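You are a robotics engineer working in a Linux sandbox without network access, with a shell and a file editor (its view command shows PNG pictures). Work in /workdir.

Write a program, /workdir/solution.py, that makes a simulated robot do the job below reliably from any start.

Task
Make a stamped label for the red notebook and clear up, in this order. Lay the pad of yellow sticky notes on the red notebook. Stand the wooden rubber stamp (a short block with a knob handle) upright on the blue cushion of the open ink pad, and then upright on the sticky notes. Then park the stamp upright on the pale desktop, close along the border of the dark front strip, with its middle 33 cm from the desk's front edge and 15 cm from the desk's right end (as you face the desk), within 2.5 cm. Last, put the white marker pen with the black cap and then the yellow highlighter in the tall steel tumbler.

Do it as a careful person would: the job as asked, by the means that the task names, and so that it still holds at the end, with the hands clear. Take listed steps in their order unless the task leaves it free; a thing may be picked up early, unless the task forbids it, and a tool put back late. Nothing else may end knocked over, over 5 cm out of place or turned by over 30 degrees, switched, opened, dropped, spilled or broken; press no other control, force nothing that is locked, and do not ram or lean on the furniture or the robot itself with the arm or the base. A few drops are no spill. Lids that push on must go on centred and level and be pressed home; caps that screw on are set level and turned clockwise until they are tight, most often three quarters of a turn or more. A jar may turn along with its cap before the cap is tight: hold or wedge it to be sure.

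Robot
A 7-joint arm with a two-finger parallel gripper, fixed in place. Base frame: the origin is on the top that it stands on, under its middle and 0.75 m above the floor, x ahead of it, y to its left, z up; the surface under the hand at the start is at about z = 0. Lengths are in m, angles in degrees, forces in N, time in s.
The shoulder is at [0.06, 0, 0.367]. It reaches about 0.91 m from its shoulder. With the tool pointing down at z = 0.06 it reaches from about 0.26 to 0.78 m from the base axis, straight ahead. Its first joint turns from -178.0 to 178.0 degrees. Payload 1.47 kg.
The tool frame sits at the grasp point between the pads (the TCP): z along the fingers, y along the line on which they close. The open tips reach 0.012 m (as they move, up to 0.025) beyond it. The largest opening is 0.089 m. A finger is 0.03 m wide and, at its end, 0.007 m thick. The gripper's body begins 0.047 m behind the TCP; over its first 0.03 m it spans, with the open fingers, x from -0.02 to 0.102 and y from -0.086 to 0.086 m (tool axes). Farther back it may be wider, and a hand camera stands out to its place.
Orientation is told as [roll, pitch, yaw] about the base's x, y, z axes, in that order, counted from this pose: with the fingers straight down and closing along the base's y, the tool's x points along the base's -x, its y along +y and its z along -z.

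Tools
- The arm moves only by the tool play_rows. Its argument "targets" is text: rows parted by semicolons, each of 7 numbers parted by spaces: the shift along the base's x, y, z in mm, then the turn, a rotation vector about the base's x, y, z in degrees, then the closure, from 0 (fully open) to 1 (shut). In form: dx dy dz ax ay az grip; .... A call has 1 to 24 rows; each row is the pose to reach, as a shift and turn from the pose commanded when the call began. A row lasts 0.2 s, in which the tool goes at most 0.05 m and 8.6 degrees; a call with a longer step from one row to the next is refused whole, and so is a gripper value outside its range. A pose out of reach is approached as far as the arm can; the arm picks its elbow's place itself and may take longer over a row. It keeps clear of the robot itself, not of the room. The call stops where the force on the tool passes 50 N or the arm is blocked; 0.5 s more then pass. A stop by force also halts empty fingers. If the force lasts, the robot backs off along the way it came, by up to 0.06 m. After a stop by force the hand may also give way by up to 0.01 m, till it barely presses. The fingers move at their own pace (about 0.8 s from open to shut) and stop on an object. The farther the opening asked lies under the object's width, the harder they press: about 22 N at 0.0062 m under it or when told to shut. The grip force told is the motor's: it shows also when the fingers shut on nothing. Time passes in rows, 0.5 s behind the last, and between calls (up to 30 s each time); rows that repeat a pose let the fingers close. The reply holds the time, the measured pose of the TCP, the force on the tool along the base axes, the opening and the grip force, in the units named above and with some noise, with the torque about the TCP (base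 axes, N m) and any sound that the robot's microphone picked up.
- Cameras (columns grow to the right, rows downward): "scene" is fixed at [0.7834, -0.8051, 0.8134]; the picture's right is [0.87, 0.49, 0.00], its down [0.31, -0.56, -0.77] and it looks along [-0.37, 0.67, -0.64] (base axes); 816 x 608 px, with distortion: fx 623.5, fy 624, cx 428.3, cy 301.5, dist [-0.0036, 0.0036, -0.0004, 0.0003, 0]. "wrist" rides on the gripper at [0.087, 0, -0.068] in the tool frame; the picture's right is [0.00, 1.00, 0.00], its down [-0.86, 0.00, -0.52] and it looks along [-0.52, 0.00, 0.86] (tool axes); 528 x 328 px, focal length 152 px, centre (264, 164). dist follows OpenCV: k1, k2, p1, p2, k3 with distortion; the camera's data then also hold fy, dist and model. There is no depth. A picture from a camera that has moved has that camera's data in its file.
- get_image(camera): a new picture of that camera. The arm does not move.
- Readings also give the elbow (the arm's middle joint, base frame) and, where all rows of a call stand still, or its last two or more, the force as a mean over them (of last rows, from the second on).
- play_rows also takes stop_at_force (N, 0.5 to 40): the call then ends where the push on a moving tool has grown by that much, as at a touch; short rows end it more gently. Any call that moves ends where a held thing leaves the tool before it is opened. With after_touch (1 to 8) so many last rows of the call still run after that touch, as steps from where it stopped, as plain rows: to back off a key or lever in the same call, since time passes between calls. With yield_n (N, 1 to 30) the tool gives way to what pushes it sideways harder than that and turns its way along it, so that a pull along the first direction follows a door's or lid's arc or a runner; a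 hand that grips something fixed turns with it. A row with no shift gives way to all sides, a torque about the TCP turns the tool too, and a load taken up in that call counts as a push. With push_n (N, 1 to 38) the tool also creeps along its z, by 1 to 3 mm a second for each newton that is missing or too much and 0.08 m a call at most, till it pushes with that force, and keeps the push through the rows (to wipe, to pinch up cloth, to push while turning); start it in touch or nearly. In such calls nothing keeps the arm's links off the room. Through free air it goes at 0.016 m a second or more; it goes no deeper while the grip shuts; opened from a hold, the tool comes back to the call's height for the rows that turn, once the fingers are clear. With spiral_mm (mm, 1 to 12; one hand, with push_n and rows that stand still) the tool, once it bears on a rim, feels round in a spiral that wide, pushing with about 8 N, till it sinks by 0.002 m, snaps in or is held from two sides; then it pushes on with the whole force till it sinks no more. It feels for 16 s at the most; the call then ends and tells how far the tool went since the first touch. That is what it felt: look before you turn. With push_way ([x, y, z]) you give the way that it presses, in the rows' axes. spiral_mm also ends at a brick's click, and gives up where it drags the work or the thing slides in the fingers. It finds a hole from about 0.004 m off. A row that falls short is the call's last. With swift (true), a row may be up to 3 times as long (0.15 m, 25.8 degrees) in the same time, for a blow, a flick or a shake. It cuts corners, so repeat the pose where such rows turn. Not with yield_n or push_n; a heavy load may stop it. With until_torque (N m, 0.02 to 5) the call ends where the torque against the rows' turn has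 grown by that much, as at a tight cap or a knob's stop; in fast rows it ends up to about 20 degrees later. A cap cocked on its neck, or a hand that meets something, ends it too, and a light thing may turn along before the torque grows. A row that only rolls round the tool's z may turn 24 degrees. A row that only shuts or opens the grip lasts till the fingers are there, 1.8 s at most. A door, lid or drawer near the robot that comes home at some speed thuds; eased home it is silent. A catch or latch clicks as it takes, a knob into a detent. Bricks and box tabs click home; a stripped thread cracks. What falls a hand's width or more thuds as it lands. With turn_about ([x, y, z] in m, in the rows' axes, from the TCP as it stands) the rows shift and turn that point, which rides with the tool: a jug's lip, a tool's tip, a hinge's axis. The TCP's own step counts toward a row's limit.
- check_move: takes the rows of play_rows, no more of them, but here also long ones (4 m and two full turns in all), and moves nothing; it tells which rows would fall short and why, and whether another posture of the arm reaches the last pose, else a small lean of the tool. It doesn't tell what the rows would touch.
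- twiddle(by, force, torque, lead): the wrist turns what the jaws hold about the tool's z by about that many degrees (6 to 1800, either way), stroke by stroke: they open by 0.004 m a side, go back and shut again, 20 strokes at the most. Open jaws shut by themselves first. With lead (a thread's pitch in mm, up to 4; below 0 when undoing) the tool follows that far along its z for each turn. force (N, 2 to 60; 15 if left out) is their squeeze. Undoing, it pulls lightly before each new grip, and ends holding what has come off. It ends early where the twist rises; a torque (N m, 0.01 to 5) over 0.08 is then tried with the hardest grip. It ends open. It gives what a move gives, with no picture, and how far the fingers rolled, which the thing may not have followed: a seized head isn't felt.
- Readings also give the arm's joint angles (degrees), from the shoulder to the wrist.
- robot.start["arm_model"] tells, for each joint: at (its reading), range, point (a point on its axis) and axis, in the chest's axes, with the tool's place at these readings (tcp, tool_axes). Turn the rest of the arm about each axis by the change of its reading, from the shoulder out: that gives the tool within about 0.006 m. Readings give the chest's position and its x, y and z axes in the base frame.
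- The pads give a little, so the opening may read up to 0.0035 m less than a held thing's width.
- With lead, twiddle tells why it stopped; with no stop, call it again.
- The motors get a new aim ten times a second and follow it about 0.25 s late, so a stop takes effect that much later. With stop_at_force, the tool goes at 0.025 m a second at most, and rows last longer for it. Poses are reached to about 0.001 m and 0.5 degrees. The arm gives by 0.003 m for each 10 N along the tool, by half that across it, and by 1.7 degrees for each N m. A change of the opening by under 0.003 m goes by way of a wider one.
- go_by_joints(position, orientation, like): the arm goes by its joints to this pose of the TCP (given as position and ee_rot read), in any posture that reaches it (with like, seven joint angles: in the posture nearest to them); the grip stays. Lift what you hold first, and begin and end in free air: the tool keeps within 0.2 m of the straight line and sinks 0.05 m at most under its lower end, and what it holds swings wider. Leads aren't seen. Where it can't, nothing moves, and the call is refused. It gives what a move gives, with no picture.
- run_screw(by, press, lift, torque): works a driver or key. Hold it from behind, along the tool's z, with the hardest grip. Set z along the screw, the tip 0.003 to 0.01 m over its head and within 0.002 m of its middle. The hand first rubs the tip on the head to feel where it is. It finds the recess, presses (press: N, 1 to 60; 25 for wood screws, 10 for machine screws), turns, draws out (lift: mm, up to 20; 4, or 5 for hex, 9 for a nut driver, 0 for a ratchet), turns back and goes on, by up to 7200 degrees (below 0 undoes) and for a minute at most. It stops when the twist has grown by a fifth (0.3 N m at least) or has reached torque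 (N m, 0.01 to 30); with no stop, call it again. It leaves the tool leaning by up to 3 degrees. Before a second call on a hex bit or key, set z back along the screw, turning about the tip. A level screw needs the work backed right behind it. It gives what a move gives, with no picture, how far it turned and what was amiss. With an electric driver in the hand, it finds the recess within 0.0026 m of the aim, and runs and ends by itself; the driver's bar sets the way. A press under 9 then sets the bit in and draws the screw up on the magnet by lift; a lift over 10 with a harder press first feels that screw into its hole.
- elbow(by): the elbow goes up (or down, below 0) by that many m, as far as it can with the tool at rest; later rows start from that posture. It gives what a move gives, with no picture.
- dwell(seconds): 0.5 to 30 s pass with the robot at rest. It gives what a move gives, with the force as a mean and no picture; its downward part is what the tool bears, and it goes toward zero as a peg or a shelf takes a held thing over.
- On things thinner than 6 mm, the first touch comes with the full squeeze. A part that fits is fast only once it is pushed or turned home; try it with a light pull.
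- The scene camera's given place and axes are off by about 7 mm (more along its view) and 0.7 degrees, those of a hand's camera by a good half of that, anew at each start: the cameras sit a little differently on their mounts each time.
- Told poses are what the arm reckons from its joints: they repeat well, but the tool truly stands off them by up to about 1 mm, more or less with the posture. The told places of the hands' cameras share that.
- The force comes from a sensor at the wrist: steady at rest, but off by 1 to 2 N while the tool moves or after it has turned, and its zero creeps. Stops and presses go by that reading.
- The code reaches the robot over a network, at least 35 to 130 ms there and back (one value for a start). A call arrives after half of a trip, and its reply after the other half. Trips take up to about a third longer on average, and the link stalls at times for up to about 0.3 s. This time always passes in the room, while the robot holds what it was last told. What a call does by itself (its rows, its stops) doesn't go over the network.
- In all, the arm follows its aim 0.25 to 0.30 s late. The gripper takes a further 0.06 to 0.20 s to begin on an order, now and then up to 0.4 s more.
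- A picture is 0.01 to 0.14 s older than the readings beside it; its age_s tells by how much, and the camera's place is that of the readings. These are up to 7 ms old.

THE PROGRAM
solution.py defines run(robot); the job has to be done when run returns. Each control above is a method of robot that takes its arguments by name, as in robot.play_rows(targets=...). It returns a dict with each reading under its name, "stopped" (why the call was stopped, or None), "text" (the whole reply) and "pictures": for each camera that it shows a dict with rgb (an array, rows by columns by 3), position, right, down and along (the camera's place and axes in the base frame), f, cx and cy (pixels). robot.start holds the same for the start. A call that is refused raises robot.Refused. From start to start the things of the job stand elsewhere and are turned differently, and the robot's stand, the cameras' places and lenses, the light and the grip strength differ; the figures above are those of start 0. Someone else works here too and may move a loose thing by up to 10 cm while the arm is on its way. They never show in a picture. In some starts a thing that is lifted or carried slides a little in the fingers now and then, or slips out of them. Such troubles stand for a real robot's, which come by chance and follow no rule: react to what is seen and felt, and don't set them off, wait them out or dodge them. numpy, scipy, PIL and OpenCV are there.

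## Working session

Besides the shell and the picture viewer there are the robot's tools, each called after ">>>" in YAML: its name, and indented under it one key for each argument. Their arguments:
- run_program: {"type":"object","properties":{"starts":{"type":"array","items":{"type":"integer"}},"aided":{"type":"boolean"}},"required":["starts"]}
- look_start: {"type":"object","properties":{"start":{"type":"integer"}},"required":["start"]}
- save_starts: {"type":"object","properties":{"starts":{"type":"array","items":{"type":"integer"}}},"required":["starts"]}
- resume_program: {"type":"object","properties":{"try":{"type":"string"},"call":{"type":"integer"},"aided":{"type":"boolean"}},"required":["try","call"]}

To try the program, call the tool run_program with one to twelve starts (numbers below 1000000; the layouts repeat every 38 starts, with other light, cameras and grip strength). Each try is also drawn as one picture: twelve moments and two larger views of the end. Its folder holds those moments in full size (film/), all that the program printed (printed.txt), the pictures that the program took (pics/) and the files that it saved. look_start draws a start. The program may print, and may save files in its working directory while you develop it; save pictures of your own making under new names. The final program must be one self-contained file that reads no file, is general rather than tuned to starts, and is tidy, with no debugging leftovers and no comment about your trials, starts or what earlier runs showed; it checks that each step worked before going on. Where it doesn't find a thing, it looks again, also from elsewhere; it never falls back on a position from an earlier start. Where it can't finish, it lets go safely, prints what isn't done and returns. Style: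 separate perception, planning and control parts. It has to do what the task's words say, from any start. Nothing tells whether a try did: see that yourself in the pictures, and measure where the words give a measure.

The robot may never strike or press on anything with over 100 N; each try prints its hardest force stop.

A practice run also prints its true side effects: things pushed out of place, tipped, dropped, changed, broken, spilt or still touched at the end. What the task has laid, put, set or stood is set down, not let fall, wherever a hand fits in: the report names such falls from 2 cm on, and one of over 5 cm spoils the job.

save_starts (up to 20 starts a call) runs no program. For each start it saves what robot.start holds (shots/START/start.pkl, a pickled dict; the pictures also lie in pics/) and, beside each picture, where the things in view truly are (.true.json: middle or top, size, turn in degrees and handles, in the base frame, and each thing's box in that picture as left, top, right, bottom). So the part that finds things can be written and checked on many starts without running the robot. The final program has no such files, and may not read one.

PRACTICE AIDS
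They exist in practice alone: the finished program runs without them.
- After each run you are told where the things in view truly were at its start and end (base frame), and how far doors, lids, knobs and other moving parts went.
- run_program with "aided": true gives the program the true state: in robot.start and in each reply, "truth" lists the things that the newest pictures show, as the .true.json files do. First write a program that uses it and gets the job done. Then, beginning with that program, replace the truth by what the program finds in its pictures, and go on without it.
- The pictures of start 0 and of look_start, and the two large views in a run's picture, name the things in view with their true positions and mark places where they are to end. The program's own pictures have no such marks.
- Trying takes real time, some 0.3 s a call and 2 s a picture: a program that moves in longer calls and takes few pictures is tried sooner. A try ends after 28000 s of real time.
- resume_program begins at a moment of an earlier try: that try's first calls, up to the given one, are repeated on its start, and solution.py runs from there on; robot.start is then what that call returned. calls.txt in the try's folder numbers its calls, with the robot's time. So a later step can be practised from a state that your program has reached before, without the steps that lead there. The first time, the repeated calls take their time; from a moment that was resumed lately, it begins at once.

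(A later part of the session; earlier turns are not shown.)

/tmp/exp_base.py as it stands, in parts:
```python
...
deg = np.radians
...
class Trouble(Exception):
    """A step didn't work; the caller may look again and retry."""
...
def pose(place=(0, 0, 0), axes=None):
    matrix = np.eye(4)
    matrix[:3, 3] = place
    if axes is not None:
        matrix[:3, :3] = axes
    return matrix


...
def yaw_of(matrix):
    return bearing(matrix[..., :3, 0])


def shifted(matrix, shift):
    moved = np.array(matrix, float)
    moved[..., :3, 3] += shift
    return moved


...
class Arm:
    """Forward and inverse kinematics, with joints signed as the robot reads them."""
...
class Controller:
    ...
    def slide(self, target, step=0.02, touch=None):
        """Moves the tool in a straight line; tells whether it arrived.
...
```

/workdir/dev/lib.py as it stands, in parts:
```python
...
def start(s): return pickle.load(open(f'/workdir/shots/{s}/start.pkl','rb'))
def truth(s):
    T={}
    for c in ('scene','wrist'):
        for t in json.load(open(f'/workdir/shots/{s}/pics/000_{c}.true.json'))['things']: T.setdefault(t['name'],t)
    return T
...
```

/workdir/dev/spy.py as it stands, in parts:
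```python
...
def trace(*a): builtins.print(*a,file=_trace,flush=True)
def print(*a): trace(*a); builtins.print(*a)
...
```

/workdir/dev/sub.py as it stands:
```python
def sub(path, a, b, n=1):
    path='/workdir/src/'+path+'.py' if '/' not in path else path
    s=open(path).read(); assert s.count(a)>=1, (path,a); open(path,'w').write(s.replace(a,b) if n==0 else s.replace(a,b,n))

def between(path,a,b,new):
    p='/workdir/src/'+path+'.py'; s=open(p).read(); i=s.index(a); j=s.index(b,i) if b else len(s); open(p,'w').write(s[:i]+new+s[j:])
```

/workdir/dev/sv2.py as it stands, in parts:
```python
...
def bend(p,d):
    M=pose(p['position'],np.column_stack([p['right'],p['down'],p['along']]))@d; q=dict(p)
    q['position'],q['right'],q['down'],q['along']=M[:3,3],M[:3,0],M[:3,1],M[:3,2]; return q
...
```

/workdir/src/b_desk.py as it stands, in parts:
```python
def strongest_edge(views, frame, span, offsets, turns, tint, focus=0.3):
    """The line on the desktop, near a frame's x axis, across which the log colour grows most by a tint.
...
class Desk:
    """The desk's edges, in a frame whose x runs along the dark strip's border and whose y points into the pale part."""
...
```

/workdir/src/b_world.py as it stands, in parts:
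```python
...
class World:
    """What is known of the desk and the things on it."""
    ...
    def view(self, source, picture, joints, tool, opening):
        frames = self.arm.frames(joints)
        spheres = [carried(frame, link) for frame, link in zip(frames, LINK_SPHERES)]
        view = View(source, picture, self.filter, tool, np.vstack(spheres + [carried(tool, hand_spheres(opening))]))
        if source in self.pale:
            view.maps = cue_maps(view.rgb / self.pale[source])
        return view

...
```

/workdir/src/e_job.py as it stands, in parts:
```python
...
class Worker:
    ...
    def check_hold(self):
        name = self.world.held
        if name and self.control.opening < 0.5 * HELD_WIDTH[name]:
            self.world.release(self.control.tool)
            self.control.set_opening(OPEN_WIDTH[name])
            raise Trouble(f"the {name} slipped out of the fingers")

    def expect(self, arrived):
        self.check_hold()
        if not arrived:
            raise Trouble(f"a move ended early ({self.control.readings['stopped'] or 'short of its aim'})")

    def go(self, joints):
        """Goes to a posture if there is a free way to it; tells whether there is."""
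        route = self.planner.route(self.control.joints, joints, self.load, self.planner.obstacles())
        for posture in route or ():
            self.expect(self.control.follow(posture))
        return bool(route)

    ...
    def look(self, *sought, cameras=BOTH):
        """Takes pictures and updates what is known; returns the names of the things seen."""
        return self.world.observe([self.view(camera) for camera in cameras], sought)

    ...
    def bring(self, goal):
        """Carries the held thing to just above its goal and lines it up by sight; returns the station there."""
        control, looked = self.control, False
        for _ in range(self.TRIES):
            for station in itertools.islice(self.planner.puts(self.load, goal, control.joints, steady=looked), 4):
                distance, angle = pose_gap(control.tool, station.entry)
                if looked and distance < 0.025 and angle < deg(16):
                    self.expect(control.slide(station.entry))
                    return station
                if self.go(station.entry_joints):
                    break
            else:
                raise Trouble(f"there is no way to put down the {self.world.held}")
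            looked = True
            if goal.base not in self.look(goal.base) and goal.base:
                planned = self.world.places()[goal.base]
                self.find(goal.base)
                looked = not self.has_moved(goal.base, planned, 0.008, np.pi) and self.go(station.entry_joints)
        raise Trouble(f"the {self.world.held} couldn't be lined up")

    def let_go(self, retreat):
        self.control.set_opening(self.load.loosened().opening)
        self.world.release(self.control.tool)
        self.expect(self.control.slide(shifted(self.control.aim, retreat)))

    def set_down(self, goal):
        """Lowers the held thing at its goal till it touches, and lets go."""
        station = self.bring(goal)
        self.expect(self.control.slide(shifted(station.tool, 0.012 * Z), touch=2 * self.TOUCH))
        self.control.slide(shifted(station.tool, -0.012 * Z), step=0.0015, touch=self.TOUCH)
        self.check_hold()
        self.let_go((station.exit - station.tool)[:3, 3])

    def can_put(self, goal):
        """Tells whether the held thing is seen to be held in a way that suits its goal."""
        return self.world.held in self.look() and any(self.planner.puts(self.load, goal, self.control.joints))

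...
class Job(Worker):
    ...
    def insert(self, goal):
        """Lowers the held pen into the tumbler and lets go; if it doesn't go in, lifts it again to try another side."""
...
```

View /tmp/ex.jpg

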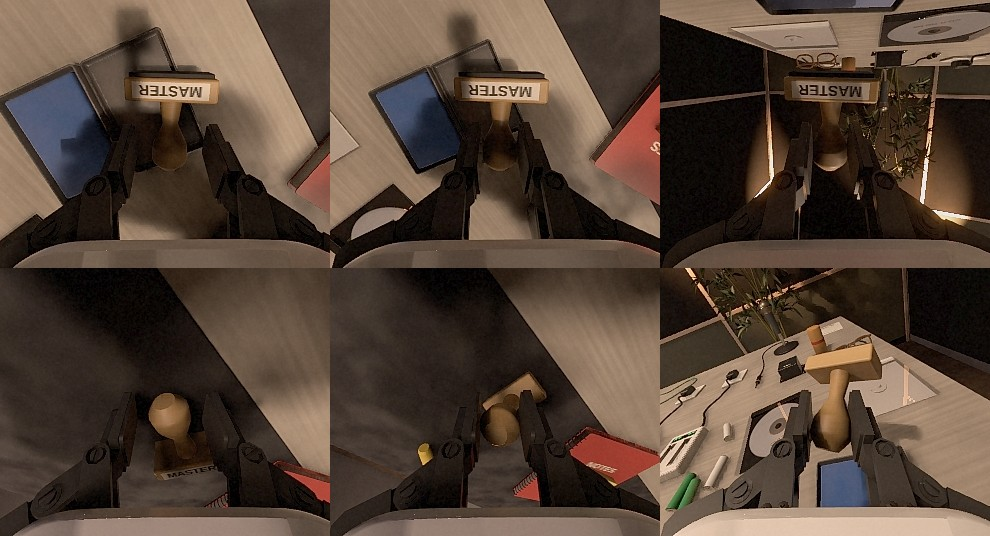

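```bash
cd /workdir; cat > /tmp/un.py <<'EOF'
import glob,re
tot=0
for p in sorted(glob.glob('runs/01[5-8]*/trace.txt')+glob.glob('runs/02[45]*/trace.txt')):
    L=open(p).read().split('\n'); mode=''
    for i,l in enumerate(L):
        if re.match(r' [a-z_]+',l) and not l.startswith('  '): mode=l.split()[0]
        if mode=='bring' and 'look ws' in l:
            tot+=1
            if 'UNSEEN' in l: print(p.split('/')[1],l.strip()[:200])
        if l.startswith(' let_go') and ' play ' in L[i-1] and 'stopped' not in L[i-1]: print('   NO TOUCH',p.split('/')[1],L[i-1].strip()[:70])
print(tot)
EOF
python3 /tmp/un.py | awk '!/NO TOUCH/ || !/,(1[5-9]|2)[0-9]+\]/' | cut -c1-220; cat src/d_control.py; cat /tmp/sv_25.txt
```

```text
   NO TOUCH 015_start22 #148 play t243.3 p[267, -189, 192] F[0.2, -0.1, -0.5] g17.6/28 q[-42, 
   NO TOUCH 015_start22 #177 play t280.2 p[253, -173, 188] F[-0.1, -0.1, -0.4] g16.9/28 q[-47,
   NO TOUCH 015_start35 #116 play t195.2 p[360, 135, 191] F[0.0, 0.0, 0.0] g16.6/29 q[6, 28, 5
   NO TOUCH 015_start35 #150 play t236.6 p[347, 108, 183] F[-0.1, 0.2, -0.4] g16.6/28 q[21, 42
   NO TOUCH 015_start37 #114 play t186.1 p[557, -65, 187] F[-0.4, -0.1, -0.3] g16.4/28 q[-91, 
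   NO TOUCH 015_start37 #146 play t232.9 p[573, -38, 192] F[-0.4, -0.1, 0.0] g16.0/28 q[-7, 50
   NO TOUCH 015_start6 #120 play t198.0 p[344, 112, 191] F[0.2, -0.1, -0.2] g18.7/23 q[-27, 1
   NO TOUCH 015_start6 #144 play t235.7 p[333, 122, 190] F[-0.1, -0.1, -0.3] g15.5/23 q[-9, 1
   NO TOUCH 016_start10 #157 play t237.9 p[452, 81, 196] F[-0.1, -0.2, -0.3] g16.8/22 q[-69, -
   NO TOUCH 016_start10 #182 play t277.0 p[434, 90, 183] F[0.1, 0.1, -0.1] g15.6/22 q[-47, 33,
   NO TOUCH 016_start8 #113 play t178.2 p[498, 63, 184] F[0.0, -0.1, 0.1] g16.4/24 q[-79, 49,
   NO TOUCH 016_start8 #138 play t215.0 p[478, 73, 182] F[-0.4, -0.1, -0.1] g15.6/24 q[-51, 3
   NO TOUCH 017_start11 #161 play t252.1 p[266, 82, 186] F[-0.1, -0.1, -0.3] g16.7/28 q[16, 40
   NO TOUCH 017_start11 #204 play t327.9 p[236, 73, 186] F[-0.2, 0.1, -0.1] g16.7/28 q[40, 15,
   NO TOUCH 017_start15 #143 play t229.2 p[511, 8, 194] F[0.2, 0.0, 0.1] g16.8/28 q[44, 24, -2
   NO TOUCH 017_start15 #167 play t264.5 p[501, -24, 190] F[0.0, -0.3, -0.4] g16.8/28 q[-43, 3
   NO TOUCH 017_start19 #189 play t316.7 p[373, -36, 187] F[0.0, 0.1, -0.2] g16.8/28 q[67, 27,
   NO TOUCH 017_start19 #254 play t430.4 p[377, -33, 189] F[0.2, 0.3, -0.3] g16.8/28 q[-9, 33,
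   NO TOUCH 018_start76 #111 play t185.0 p[524, 82, 187] F[0.3, 0.6, -0.7] g20.0/20 q[65, 53, 
   NO TOUCH 018_start76 #137 play t229.0 p[516, 54, 189] F[0.3, -0.3, 0.1] g16.8/20 q[-26, 42,
   NO TOUCH 018_start77 #110 play t187.6 p[395, 105, 194] F[0.3, 0.1, -0.3] g16.8/28 q[-50, 20
   NO TOUCH 018_start77 #136 play t227.9 p[364, 110, 185] F[0.6, 0.0, -0.1] g16.8/28 q[19, 26,
   NO TOUCH 018_start79 #119 play t201.6 p[513, 14, 194] F[0.0, 0.2, 0.1] g16.7/28 q[-52, 25, 
   NO TOUCH 018_start79 #143 play t241.6 p[501, 26, 192] F[-0.5, 0.0, 0.1] g15.6/28 q[-33, 32,
   NO TOUCH 018_start80 #110 play t190.9 p[619, 133, 193] F[0.3, -0.1, -0.3] g16.7/22 q[46, 39
   NO TOUCH 018_start80 #134 play t230.5 p[598, 102, 188] F[0.2, 0.1, -0.1] g15.6/22 q[-14, 29
   NO TOUCH 018_start81 #114 play t192.3 p[566, 26, 192] F[-0.2, -0.2, -0.4] g19.8/28 q[57, 34
   NO TOUCH 018_start81 #138 play t234.2 p[561, 46, 189] F[0.1, -0.1, -0.4] g16.6/28 q[40, 30,
   NO TOUCH 018_start83 #111 play t190.7 p[279, 110, 190] F[-0.1, 0.0, -0.4] g20.0/27 q[24, 31
   NO TOUCH 018_start83 #136 play t229.1 p[241, 90, 186] F[0.1, 0.2, 0.0] g16.8/28 q[-49, 19, 
   NO TOUCH 018_start88 #109 play t187.1 p[346, 159, 191] F[0.1, 0.0, -0.6] g20.0/28 q[31, 43,
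   NO TOUCH 018_start88 #135 play t229.5 p[304, 128, 184] F[0.0, 0.1, -0.1] g16.8/28 q[23, 38,
   NO TOUCH 018_start89 #124 play t208.1 p[552, 54, 194] F[0.3, -0.2, -0.3] g16.8/28 q[-44, 28
   NO TOUCH 018_start89 #149 play t250.2 p[527, 63, 192] F[-0.1, 0.0, -0.4] g16.8/28 q[-47, 24
   NO TOUCH 024_start100 #124 play t212.4 p[319, 99, 189] F[-0.1, 0.0, -0.4] g16.8/22 q[19, 34,
   NO TOUCH 024_start100 #148 play t253.1 p[288, 118, 191] F[0.0, 0.0, -0.3] g16.8/21 q[22, 26,
   NO TOUCH 024_start101 #109 play t193.7 p[377, 92, 192] F[-0.1, -0.3, 0.1] g20.0/21 q[21, 40,
   NO TOUCH 024_start101 #144 play t251.3 p[347, 64, 191] F[-0.1, 0.1, -0.2] g15.5/21 q[-39, 18
   NO TOUCH 024_start90 #113 play t191.7 p[629, 116, 194] F[0.2, 0.3, 0.1] g20.1/28 q[-2, 30, 
   NO TOUCH 024_start90 #137 play t226.9 p[624, 114, 190] F[0.0, 0.2, -0.1] g16.0/28 q[-21, 41
   NO TOUCH 024_start92 #112 play t192.9 p[599, 52, 190] F[0.0, 0.1, -0.2] g20.1/28 q[-36, 40,
   NO TOUCH 024_start92 #153 play t263.8 p[581, 65, 189] F[0.1, -0.1, -0.4] g16.8/28 q[-31, 35
   NO TOUCH 024_start93 #117 play t214.5 p[458, 83, 195] F[0.2, 0.1, -0.1] g16.7/28 q[99, 29, 
   NO TOUCH 024_start93 #142 play t253.6 p[462, 61, 189] F[0.0, -0.1, -0.3] g15.5/28 q[1, 44, 
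   NO TOUCH 024_start94 #133 play t242.5 p[336, 137, 198] F[0.3, -0.3, -0.1] g17.5/28 q[27, -8
   NO TOUCH 024_start94 #156 play t282.6 p[346, 125, 194] F[-0.5, 0.1, 0.0] g16.0/29 q[16, 30,
024_start96 #44 look ws 0.8s seen hiinmanosttu | rubber UNSEEN e[15, -91, 81] y-161/4 t1/87 | ink pa e[0, -1, 0] y19/19 t1/None
   NO TOUCH 024_start96 #169 play t288.9 p[503, 66, 186] F[-0.1, -0.6, -0.1] g16.4/28 q[66, 39
   NO TOUCH 024_start96 #211 play t357.7 p[486, 41, 192] F[-0.2, -0.2, -0.3] g16.0/28 q[-54, 1
   NO TOUCH 024_start97 #112 play t200.0 p[476, 5, 195] F[0.0, 0.4, -0.2] g16.8/21 q[-82, 26, 
   NO TOUCH 024_start97 #137 play t244.0 p[453, 58, 190] F[-0.2, 0.2, -0.3] g16.8/20 q[69, 20,
   NO TOUCH 024_start99 #111 play t199.1 p[343, 130, 189] F[0.3, 0.1, 0.3] g16.8/21 q[21, 40, 
025_start106 #104 look ws 1.5s seen hiinmanosttu | ink pa e[1, 4, 1] y170/170 t1/None | rubber UNSEEN e[-9, -15, -27] y-11/-35 t1/111
   NO TOUCH 025_start106 #107 play t203.0 p[696, 103, 67] F[-0.2, 0.3, -0.5] g30.0/23 q[-24, 82
   NO TOUCH 025_start112 #99 play t166.2 p[483, 536, 86] F[-0.1, 0.2, -0.3] g28.8/28 q[50, 55, 
   NO TOUCH 025_start112 #122 play t199.6 p[483, 542, 86] F[0.2, -0.2, -0.6] g28.8/28 q[53, 59,
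025_start112 #245 look ws 0.8s seen innorutu | steel  e[-3, -26, 0] y-8/-132 t0/0 | highli UNSEEN e[0, 0, 3] y-175/-83 t89/91
025_start112 #256 look ws 0.7s seen innorutu | steel  e[-3, -26, 0] y-19/-132 t0/0 | highli UNSEEN e[1, -1, 4] y-58/-64 t90/92
025_start99 #113 look ws 0.9s seen hiinmanosttu | rubber UNSEEN e[-2, 4, 48] y-160/-145 t0/4
276


# =============================================================================
# Control
# =============================================================================

class Controller:
    """Makes the robot's calls and keeps its latest readings."""

    TOOL_DOWN = np.diag([-1.0, 1.0, -1.0])
    MOST_ROWS = 24

    def __init__(self, robot, arm):
        self.robot, self.arm = robot, arm
        self.readings = robot.start
        self.aim = self.tool
        self.closure = 1 - min(self.opening / FULL_OPENING, 1)

    @property
    def tool(self):
        turned = Rotation.from_euler("xyz", self.readings["ee_rot"], degrees=True).as_matrix()
        return pose(self.readings["position"], turned @ self.TOOL_DOWN)

    @property
    def joints(self):
        return deg(self.readings["joint angles"])

    @property
    def opening(self):
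        return self.readings["finger_gap"]

    def _settle(self, reply, target):
        """Takes in a reply; tells whether the tool came to its target."""
        self.readings = reply
        distance, angle = pose_gap(self.tool, target)
        arrived = not reply["stopped"] and distance < 0.004 and angle < deg(2)
        self.aim = target if arrived else self.tool
        return arrived

    def _play(self, targets, **options):
        for first in range(0, len(targets), self.MOST_ROWS):
            batch, rows = targets[first:first + self.MOST_ROWS], []
            for target in batch:
                shift = 1000 * (target[:3, 3] - self.aim[:3, 3])
                spin = Rotation.from_matrix(target[:3, :3] @ self.aim[:3, :3].T).as_rotvec(degrees=True)
                rows.append(" ".join(f"{value:.3f}" for value in (*shift, *spin, self.closure)))
            if not self._settle(self.robot.play_rows(targets="; ".join(rows), **options), batch[-1]):
                return False
        return True

    def _line(self, start, target, step):
        distance, angle = pose_gap(start, target)
        spin = Rotation.from_matrix(target[:3, :3] @ start[:3, :3].T).as_rotvec()
        return [pose(start[:3, 3] + part * (target[:3, 3] - start[:3, 3]),
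                     Rotation.from_rotvec(part * spin).as_matrix() @ start[:3, :3])
                for part in np.linspace(0, 1, int(max(distance / step, angle / deg(6))) + 2)[1:]]

    def slide(self, target, step=0.02, touch=None):
        """Moves the tool in a straight line; tells whether it arrived.

        With touch, the move ends where the push on the tool has grown by that force.
        """
        options = {"stop_at_force": touch} if touch else {}
        for _ in range(2):
            arrived = self._play(self._line(self.aim, target, step), **options)
            if arrived or self.readings["stopped"]:
                break
        return arrived

    def wipe(self, shift, force):
        """Moves the tool along a level top while it presses down on it."""
        self._play(self._line(self.aim, shifted(self.aim, shift), 0.004), push_n=force, push_way=[0, 0, -1])
        self.aim = self.tool

    def _swing(self, joints):
        target = self.arm.tool(joints)
        angles = Rotation.from_matrix(target[:3, :3] @ self.TOOL_DOWN).as_euler("xyz", degrees=True)
        return self._settle(self.robot.go_by_joints(
            position=target[:3, 3].tolist(), orientation=angles.tolist(), like=np.degrees(joints).tolist()), target)

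    def _trace(self, start, end):
        stops = [self.aim, *self.arm.tool(np.linspace(start, end, 4)[1:])]
        return self._play([target for a, b in zip(stops, stops[1:]) for target in self._line(a, b, 0.02)])

    def follow(self, goal):
        """Moves all joints evenly to a posture; tells whether the tool arrived.

        The robot refuses joint moves close to things. There, rows trace the same way.
        """
        count = int(np.abs(goal - self.joints).max() / deg(12)) + 2
        path, done = np.linspace(self.joints, goal, count + 1), 0
        while done < count:
            for end in sorted({count, count - 1, (done + count) // 2, done + 1} - {done}, reverse=True):
                try:
                    arrived = self._swing(path[end])
                    break
                except self.robot.Refused:
                    continue
            else:
                arrived = self._trace(path[done], path[end])
            if not arrived:
                return False
            done = end
        return True

    def set_opening(self, opening):
        closure = float(np.clip(1 - opening / FULL_OPENING, 0, 1))
        if abs(closure - self.closure) > 0.01:
            self.closure = closure
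            self._play([self.aim])
            if self.readings["stopped"]:
                self._play([self.aim])

    def picture(self, camera):
        return self.robot.get_image(camera=camera)["pictures"][camera]
018_start76   n8 raw  27 med  2.2 max  2.8     border -0.075 front -0.322 end 0.900  39s
018_start77   n7 raw  28 med  2.2 max  4.1     border -0.078 front -0.318 end 0.950  37s
018_start78   n8 raw 121 med  1.0 max  4.1     border -0.077 front -0.322 end 0.952  43s
018_start79 no desk
018_start80   n8 raw  56 med  2.0 max  4.5     border -0.076 front -0.322 end 0.997  42s
```

```bash
cd /workdir/dev; export OMP_NUM_THREADS=1 OPENBLAS_NUM_THREADS=1; python3 - <<'EOF'
from sub import *
sub('e_job','''            looked = True
            if goal.base not in self.look(goal.base) and goal.base:
''','''            looked, seen = True, self.look(goal.base)
            if self.world.held not in seen:
                raise Trouble(f"the {self.world.held} isn't to be seen in the fingers")
            if goal.base and goal.base not in seen:
''')
between('e_job','    def set_down(self, goal):','    def can_put(','''    def set_down(self, goal):
        """Lowers the held thing at its goal till it touches, and lets go."""
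        control, station = self.control, self.bring(goal)
        early = not control.slide(shifted(station.tool, 0.012 * Z), touch=2 * self.TOUCH)
        if early or control.slide(shifted(station.tool, -0.012 * Z), step=0.0015, touch=self.TOUCH):
            self.expect(control.slide(station.entry))
            raise Trouble(f"the {self.world.held} doesn't touch down where it should")
        self.check_hold()
        self.let_go((station.exit - station.tool)[:3, 3])

''')
EOF
sed -n '/def set_down/,/^class Job/p' ../src/e_job.py; cat sub.py; cat ../src/c_plan.py
```

```text
    def set_down(self, goal):
        """Lowers the held thing at its goal till it touches, and lets go."""
        control, station = self.control, self.bring(goal)
        early = not control.slide(shifted(station.tool, 0.012 * Z), touch=2 * self.TOUCH)
        if early or control.slide(shifted(station.tool, -0.012 * Z), step=0.0015, touch=self.TOUCH):
            self.expect(control.slide(station.entry))
            raise Trouble(f"the {self.world.held} doesn't touch down where it should")
        self.check_hold()
        self.let_go((station.exit - station.tool)[:3, 3])

    def can_put(self, goal):
        """Tells whether the held thing is seen to be held in a way that suits its goal."""
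        return self.world.held in self.look() and any(self.planner.puts(self.load, goal, self.control.joints))

    def put_back(self):
        """Frees the hand: sets the held thing down on a free part of the desk, or else right below."""
        for goal in self.planner.asides(self.world.held, self.world.taken_from):
            try:
                return self.set_down(goal)
            except Trouble:
                if not self.world.held:
                    return
        self.control.slide(shifted(self.control.aim, -self.control.aim[2, 3] * Z), step=0.004, touch=self.TOUCH)
        self.let_go(0.06 * Z)


class Job(Worker):
def sub(path, a, b, n=1):
    path='/workdir/src/'+path+'.py' if '/' not in path else path
    s=open(path).read(); assert s.count(a)>=1, (path,a); open(path,'w').write(s.replace(a,b) if n==0 else s.replace(a,b,n))

def between(path,a,b,new):
    p='/workdir/src/'+path+'.py'; s=open(p).read(); i=s.index(a); j=s.index(b,i) if b else len(s); open(p,'w').write(s[:i]+new+s[j:])


# =============================================================================
# Planning
# =============================================================================

@dataclass
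class Load:
    """What rides on the wrist: the hand at some opening and maybe a thing in it."""
    opening: float
    name: str = None
    in_hand: np.ndarray = None

    def held_spheres(self):
        return carried(self.in_hand, thing_spheres(self.name))

    def loosened(self):
        """The load with the fingers opened for letting go."""
        return replace(self, opening=min(self.opening + OPEN_WIDTH[self.name] - HELD_WIDTH[self.name], FULL_OPENING))


@dataclass
class Station:
    """A working pose and the poses close by for coming and leaving, each with its posture and the fingers' opening."""
    entry_opening: float
    exit_opening: float
    tool: np.ndarray
    joints: np.ndarray
    entry: np.ndarray
    entry_joints: np.ndarray
    exit: np.ndarray
    exit_joints: np.ndarray

    def following(self, before, after, turning):
        """The station after the thing that it was planned for has proved to lie a little elsewhere."""
        spin = turn(Z, turning * Rotation.from_matrix(after[:3, :3] @ before[:3, :3].T).as_rotvec()[2])
        motion = pose(after[:3, 3]) @ spin @ pose(-before[:3, 3])
        return replace(self, tool=motion @ self.tool, entry=motion @ self.entry, exit=motion @ self.exit)


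def thing_prisms(name, place):
    """The obstacles that a thing makes."""
    length, width, height = SIZE[name]
    top = place[2, 3] + height
    if name == TUMBLER:
        return [Prism(place, (0, 0), width / 2, 0, top, TUMBLER_BORE)]
    if name == CUSHION:
        return [Prism(place, CASE_HALF, 0, 0, top + 0.002), Prism(place @ pose(LID_OFFSET * Y), CASE_HALF, 0, 0, place[2, 3] + LID_RIM)]
    if name == NOTEBOOK:
        return [Prism(place, (length / 2 + 0.002, width / 2), 0, 0, top + 0.002)]
    spheres = carried(place, thing_spheres(name))
    frame = turn(Z, yaw_of(place))
    local = spheres[:, :3] @ frame[:3, :3]
    low, high = (local - spheres[:, 3:]).min(0), (local + spheres[:, 3:]).max(0)
    return [Prism(frame @ pose((low + high) / 2), tuple((high - low)[:2] / 2), 0, 0, high[2])]


def least_gap(spheres, prisms):
    gaps = [(prism.distance(spheres[..., :3]) - spheres[..., 3]).min(-1) for prism in prisms]
    return np.min(gaps, 0)


def mutual_gap(a, b):
    squares = (dot(a[..., :3], a[..., :3])[..., :, None] + dot(b[..., :3], b[..., :3])[..., None, :]
               - 2 * a[..., :3] @ np.swapaxes(b[..., :3], -1, -2))
    return (np.sqrt(np.maximum(squares, 0)) - a[..., :, None, 3] - b[..., None, :, 3]).min((-1, -2))


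def shortfall(value, wanted):
    """Cost that is 0 from the wanted value on and 1 at zero."""
    return np.clip(1 - value / wanted, 0, None) ** 2


def cheapest(costs, count):
    """Indices of the lowest finite costs."""
    return np.argsort(costs)[:min(count, np.isfinite(costs).sum())]


class Planner:
    """Rates poses and finds paths among the things that the world model knows.

    Gaps are told in four columns: to the desktop, from the hand to obstacles,
    from the held thing to obstacles, and from the arm to obstacles or itself.
    """

    LEAST_GAPS = np.array([-0.001, 0.002, 0.001, 0.004])
    TRAVEL_GAPS = np.array([0.03, 0.02, 0.02, 0.015])
    SWIVELS = deg([0, -30, 30])
    JOINT_WEIGHTS = np.array([1.0, 1.5, 0.7, 1.0, 0.4, 0.6, 0.25])

    def __init__(self, arm, world):
        self.arm, self.world = arm, world
        self.random = np.random.default_rng(0)

    def obstacles(self, *ignored):
        """What to keep clear of; fingers may come close to what an ignored thing lies on."""
        places, desk = self.world.places(), self.world.desk
        loose = [place[:3, 3] for name, place in places.items() if name in HELD_WIDTH]
        prisms = STAND + ([desk.clutter(loose)] if desk else [])
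        if TUMBLER not in places:
            prisms.append(Prism(pose(), (2, 2), 0, 0, SIZE[TUMBLER][2]))
        bases = {base for name in ignored if name in HELD_WIDTH for base in self.world.beneath(name)}
        for name, place in places.items():
            if name not in ignored:
                prisms += thing_prisms(name, shifted(place, -0.004 * Z) if name in bases else place)
        return prisms

    def _hand_gaps(self, tools, load, prisms):
        hand = carried(tools, hand_spheres(load.opening))
        floor = (hand[..., 2] - hand[..., 3]).min(-1)
        held_gap = np.ones_like(floor)
        if load.name:
            held = carried(tools, load.held_spheres())
            floor = np.minimum(floor, (held[..., 2] - held[..., 3]).min(-1))
            held_gap = least_gap(held, prisms)
        return np.stack([floor, least_gap(hand, prisms), held_gap], -1)

    def _arm_gap(self, frames, load, prisms):
        links = [carried(frames[..., k, :, :], spheres) for k, spheres in enumerate(LINK_SPHERES)]
        hand = hand_spheres(load.opening)
        hand = hand[hand[:, 3] > 0.01]
        if load.name:
            hand = np.vstack([hand, load.held_spheres()])
        hand = carried(frames[..., 6, :, :], hand)
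        moving = np.concatenate(links[1:], -2)
        return np.min([
            least_gap(moving, prisms), (moving[..., 2] - moving[..., 3]).min(-1),
            mutual_gap(np.concatenate(links[:3], -2), np.concatenate(links[4:] + [hand], -2)),
            mutual_gap(np.concatenate(links[3:5], -2), hand) + 0.005], 0)

    def gaps(self, joints, load, prisms):
        frames = self.arm.frames(joints)
        return np.concatenate([self._hand_gaps(frames[..., 6, :, :], load, prisms),
                               self._arm_gap(frames, load, prisms)[..., None]], -1)

    def rate(self, tools, load, prisms):
        """Best posture and its cost for each tool pose; the cost is inf where there is none."""
        joints, costs = np.full((len(tools), 7), np.nan), np.full(len(tools), np.inf)
        hand = self._hand_gaps(tools, load, prisms)
        free = np.flatnonzero((hand >= self.LEAST_GAPS[:3]).all(1))
        if not len(free):
            return joints, costs
        options, swivels = self.arm.postures(tools[free], self.SWIVELS)
        valid = ~np.isnan(options[..., 0]) & (np.abs(swivels) < deg(70))
        angles = options[valid]
        gap = self._arm_gap(self.arm.frames(angles), load, prisms)
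        cost = np.full(valid.shape, np.inf)
        cost[valid] = np.where(gap < self.LEAST_GAPS[3], np.inf, (
            3 * shortfall(gap, 0.05) + 3 * shortfall(self.arm.leeway(angles), deg(25))
            + 3 * shortfall(self.arm.bend(angles), deg(30)) + swivels[valid] ** 2
            + 2 * np.clip(np.abs(angles[:, 4]) - deg(80), 0, None)))
        joints[free] = options[np.arange(len(free)), cost.argmin(1)]
        costs[free] = cost.min(1) + 2 * shortfall(hand[free, 1:], 0.02).sum(1)
        return joints, costs

    def _keeps_clear(self, path, load, prisms, margins):
        """Whether a path keeps its margins; near its ends, the ends' own gaps are allowed."""
        gaps = self.gaps(path, load, prisms)
        places = self.arm.tool(path)[:, :3, 3]
        needed = np.broadcast_to(margins, gaps.shape)
        for end in (0, -1):
            away = np.linalg.norm(places - places[end], axis=1)[:, None]
            needed = np.minimum(needed, np.minimum(gaps[end] - 0.002, 0.8 * gaps[end]) + 0.08 * away)
        return bool((gaps >= needed).all())

    def line(self, joints, shift, load, prisms):
        """The posture after a straight shift of the tool, or None if that is barred."""
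        start, path = self.arm.tool(joints), [joints]
        for part in np.linspace(0, 1, int(np.linalg.norm(shift) / 0.015) + 2)[1:]:
            step = self.arm.nearest(shifted(start, part * shift), path[-1])
            if step is None or np.abs(step - path[-1]).max() > deg(30) or self.arm.leeway(step) < deg(2):
                return None
            path.append(step)
        clear = ((self.gaps(path[-1], load, prisms) >= self.LEAST_GAPS).all()
                 and self._keeps_clear(np.array(path), load, prisms, self.LEAST_GAPS + 0.001))
        return path[-1] if clear else None

    def way_out(self, joints, shifts, load, prisms):
        """The first of some shifts that leads into the open, else the most open one, with its end posture; or None."""
        best, most_room = None, -np.inf
        for shift in shifts:
            end = self.line(joints, shift, load, prisms)
            room = -np.inf if end is None else self.gaps(end, load, prisms)[1:].min()
            if room > self.TRAVEL_GAPS[1:].min():
                return shift, end
            if room > most_room + 0.003:
                best, most_room = (shift, end), room
        return best

    def _leg_is_free(self, start, end, load, prisms):
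        path = np.linspace(start, end, int(np.abs((end - start) * self.JOINT_WEIGHTS).max() / deg(1.2)) + 3)
        if load.name:
            inside = self.world.desk.inset(self.arm.tool(path)[:, :3, 3])
            if inside.min() < min(0.06, inside[0], inside[-1]) - 0.02:
                return False
        return self._keeps_clear(path, load, prisms, self.TRAVEL_GAPS)

    def _detours(self, start, goal):
        """Postures above both ends and on the way between them."""
        postures = []
        for joints in (start, goal, (start + goal) / 2):
            tool = self.arm.tool(joints)
            out = heading(self.arm.outward(tool[:3, 3]))
            reach = (tool[:3, 3] - self.arm.shoulder) @ out
            for rise, draw in itertools.product((0.05, 0.12, 0.22), (0, 0.5)):
                postures.append(self.arm.nearest(shifted(tool, rise * Z + draw * (0.5 - reach) * out), joints))
            for height in (0.3, 0.45):
                place = (self.arm.shoulder + 0.45 * out) * (1, 1, 0) + height * Z
                ready = self.arm.postures(tool_pose(place, bearing(out))[None], np.zeros(1))[0][0, 0]
                postures.append(np.append(ready[:6], joints[6]))
        return [p for p in postures if p is not None and not np.isnan(p).any()]

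    def _escape(self, joints, load, prisms):
        """Postures, each a short step from the last, that lead from a tight place into the open."""
        postures = []
        for _ in range(10):
            steps = joints + self.random.normal(0, deg(3), (120, 7)) / np.sqrt(self.JOINT_WEIGHTS)
            room = np.column_stack([self.gaps(steps, load, prisms) / self.TRAVEL_GAPS, self.arm.leeway(steps) / deg(3)])
            best = np.log(np.clip(room, 1e-6, (8, 3, 3, 3, 3))).sum(1).argmax()
            joints = steps[best]
            postures.append(joints)
            if room[best, :3].min() > 3:
                break
        return postures

    def route(self, start, goal, load, prisms):
        """Postures that lead from start to goal by straight joint moves, or None."""
        if self._leg_is_free(start, goal, load, prisms):
            return [goal]
        nodes, tested = [start, goal], {(0, 1): False}
        extra = self._detours(start, goal)
        needed = np.minimum(self.TRAVEL_GAPS, 0.7 * self.gaps(np.array(nodes), load, prisms).min(0))
        for _ in range(3):
            nodes += [p for p in extra if self.arm.leeway(p) > deg(2) and (self.gaps(p, load, prisms) >= needed).all()]
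            chain = self._shortest_chain(np.array(nodes), tested, load, prisms)
            if chain:
                return chain
            picks = self.random.integers(len(nodes), size=(20, 2))
            extra = [*(np.array(nodes)[picks].mean(1) + self.random.normal(0, deg(14), (20, 7))),
                     *self._escape(start, load, prisms), *self._escape(goal, load, prisms)]
        return None

    def _shortest_chain(self, nodes, tested, load, prisms):
        """Lazy roadmap search from node 0 to node 1: legs are tested only when they are used."""
        lengths = np.linalg.norm((nodes[:, None] - nodes) * self.JOINT_WEIGHTS, axis=-1) + 0.25
        while True:
            for (a, b), free in tested.items():
                if not free:
                    lengths[a, b] = lengths[b, a] = np.inf
            total, before = dijkstra(lengths, indices=0, return_predecessors=True)
            if np.isinf(total[1]):
                return None
            chain = [1]
            while chain[0] != 0:
                chain.insert(0, before[chain[0]])
            for leg in (tuple(sorted(pair)) for pair in zip(chain, chain[1:])):
                if leg not in tested:
                    tested[leg] = self._leg_is_free(nodes[leg[0]], nodes[leg[1]], load, prisms)
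                if not tested[leg]:
                    break
            else:
                return list(nodes[chain[1:]])
```

```bash
cd /workdir/dev; export OMP_NUM_THREADS=1 OPENBLAS_NUM_THREADS=1; cat > /tmp/df.py <<'EOF'
import sys; sys.path.insert(0,'/workdir/dev')
from sv2 import *
out=[]
for s in range(38):
    S=start(s); T=truth(s); row=[]
    for scale in (0,2.5):
        rng=np.random.default_rng(s+18)
        D={c:pose(scale*k*rng.normal(0,1,3)*(.005,.005,.009),Rotation.from_rotvec(scale*k*rng.normal(0,.009,3)).as_matrix()) for c,k in(('scene',1),('wrist',.3))}
        W=World(Arm(S)); R=Rotation.from_euler('xyz',S['ee_rot'],degrees=True).as_matrix()@np.diag([-1.,1,-1])
        vs=[W.view(c,bend(p,D[c]),deg(S['joint angles']),pose(S['position'],R),S['finger_gap']) for c,p in S['pictures'].items()]
        for sub in ([vs] if scale else [vs,[v for v in vs if v.source=='wrist'],[v for v in vs if v.source=='scene']]):
            f,g=strongest_edge(sub,pose(),(0.15,0.85),np.arange(-0.32,0.32,0.01),deg(np.arange(-180,180,2)),Desk.BRIGHTER,3)
            row.append('%4.0f %4.0f %.2f'%(np.degrees(yaw_of(f)),1000*f[:3,3]@f[:3,1],g))
    print(s,' | '.join(row),flush=True)
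EOF
timeout 550 python3 /tmp/df.py; cat /tmp/sv_25.txt | cut -c1-60
```

```text
0    0  -70 0.95 |    0  -80 0.98 |    0  -70 0.95 |    0  -70 0.92
1    0  -80 0.88 |    0  -80 0.88 |    0  -80 0.89 |   -2  -70 0.57
2    0  -80 0.87 |    0  -80 0.94 |    0  -90 0.91 |    2 -100 0.88
3    0  -80 0.77 |    0  -70 0.79 |    0  -80 0.78 |    0  -80 0.65
4    0  -70 0.87 |    2  -90 0.89 |    0  -70 0.84 |    2  -80 0.83
5    0  -80 0.90 |    0  -80 0.89 |    2 -100 0.97 |    2  -80 0.78
6    0  -70 0.81 |   -2  -60 0.85 |    0  -60 0.84 |   -2  -50 0.80
7    0  -80 0.88 |   -2  -60 0.91 |   -2  -70 0.88 |   -2  -60 0.47
8    0  -80 0.86 |    0  -80 0.89 |   -2  -50 0.82 |    0  -80 0.48
9    0  -90 0.93 |    0  -80 0.94 |    0  -90 0.89 |    0  -90 0.48
10    0  -90 0.74 |    0  -80 0.71 |    0  -90 0.73 |    0  -90 0.45
11    0  -90 0.98 |    0  -90 1.00 |    0  -90 0.96 |    0  -90 0.98
12    0  -80 0.75 |    0  -80 0.73 |    0  -80 0.77 |   -2  -80 0.67
13    0  -70 0.76 |    0  -70 0.75 |    0  -60 0.76 |    0  -70 0.77
14    0  -70 0.84 |    0  -80 0.86 |   -2  -50 0.90 |    0  -70 0.68
15    0  -80 0.86 |    0  -70 0.92 |    0 -100 0.87 |   -2  -80 0.63
16    0  -60 0.83 |    0  -70 0.83 |    0  -50 0.88 |    0  -60 0.82
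17    0  -80 0.96 |    0  -80 0.99 |    0  -80 0.94 |   -2  -60 0.56
18    0  -80 0.97 |    0  -80 0.98 |    0  -80 0.95 |    0  -70 0.97
19   -2  -70 0.91 |   -2  -70 0.92 |   -2  -60 0.89 |   -2  -90 0.90
20    0  -70 0.88 |    0  -70 0.89 |    0  -70 0.88 |   -2  -40 0.68
21    0  -70 0.90 |   -2  -50 0.88 |    0  -80 0.89 |    0 -110 0.43
22  -46  -60 0.86 |  -46  -60 0.88 |  -46  -60 0.85 |  -46  -60 0.78
23    0  -80 0.96 |    0  -80 0.98 |    0  -70 0.95 |   -2  -70 0.51
24    2  -90 0.98 |    0  -80 1.00 |    0  -70 0.96 |    4  -80 0.78
25    0  -70 0.95 |    0  -70 0.97 |    0  -70 0.93 |    0  -70 0.49
26   -2  -60 0.51 |   -2  -60 0.51 |    0  -80 0.47 |    0  -50 0.34
27    0  -80 0.90 |    0  -90 0.66 |    0  -70 0.94 |   -2  -20 0.49
28   44  -70 0.87 |   44  -70 0.86 |   44  -70 0.88 |   46  -90 0.82
29    0  -90 0.52 |   -2  -70 0.43 |    2 -110 0.63 |    2  -80 0.50
30    0  -70 0.68 |    0  -70 0.68 |    0  -70 0.68 |    0  -60 0.71
31    0  -80 0.91 |    0  -80 0.99 |    0  -90 0.85 |    0  -80 0.50
32    0  -70 0.87 |    0  -70 0.92 |    0  -70 0.82 |    2  -90 0.38
33    0  -80 0.73 |    0  -70 0.78 |    0  -80 0.81 |   -4  -50 0.66
34  -44  -90 0.69 |  -46  -70 0.71 |  -44  -80 0.76 |  -46  -70 0.71
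35    0  -70 0.71 |    0  -70 0.72 |    0  -60 0.77 |    0  -60 0.78
36   46  -80 0.83 |   44  -70 0.82 |   46  -90 0.84 |   44    0 0.43
37    2  -90 0.71 |    2  -90 0.74 |    0  -70 0.65 |   -2   40 0.39
018_start76   n8 raw  27 med  2.2 max  2.8     border -0.075
018_start77   n7 raw  28 med  2.2 max  4.1     border -0.078
018_start78   n8 raw 121 med  1.0 max  4.1     border -0.077
018_start79 no desk
018_start80   n8 raw  56 med  2.0 max  4.5     border -0.076
018_start81   n8 raw  55 med  3.2 max  5.8     border -0.075
018_start83   n8 raw  59 med  2.2 max  4.0     border -0.072
018_start88   n8 raw  37 med  2.8 max  4.5     border -0.073
018_start89 no desk
017_start11   n8 raw  26 med  1.4 max  3.0     border -0.077
017_start15   n8 raw  16 med  1.4 max  3.6     border -0.077
017_start19   n7 raw   7 med  1.0 max  3.2     border -0.077
016_start10 no desk
```

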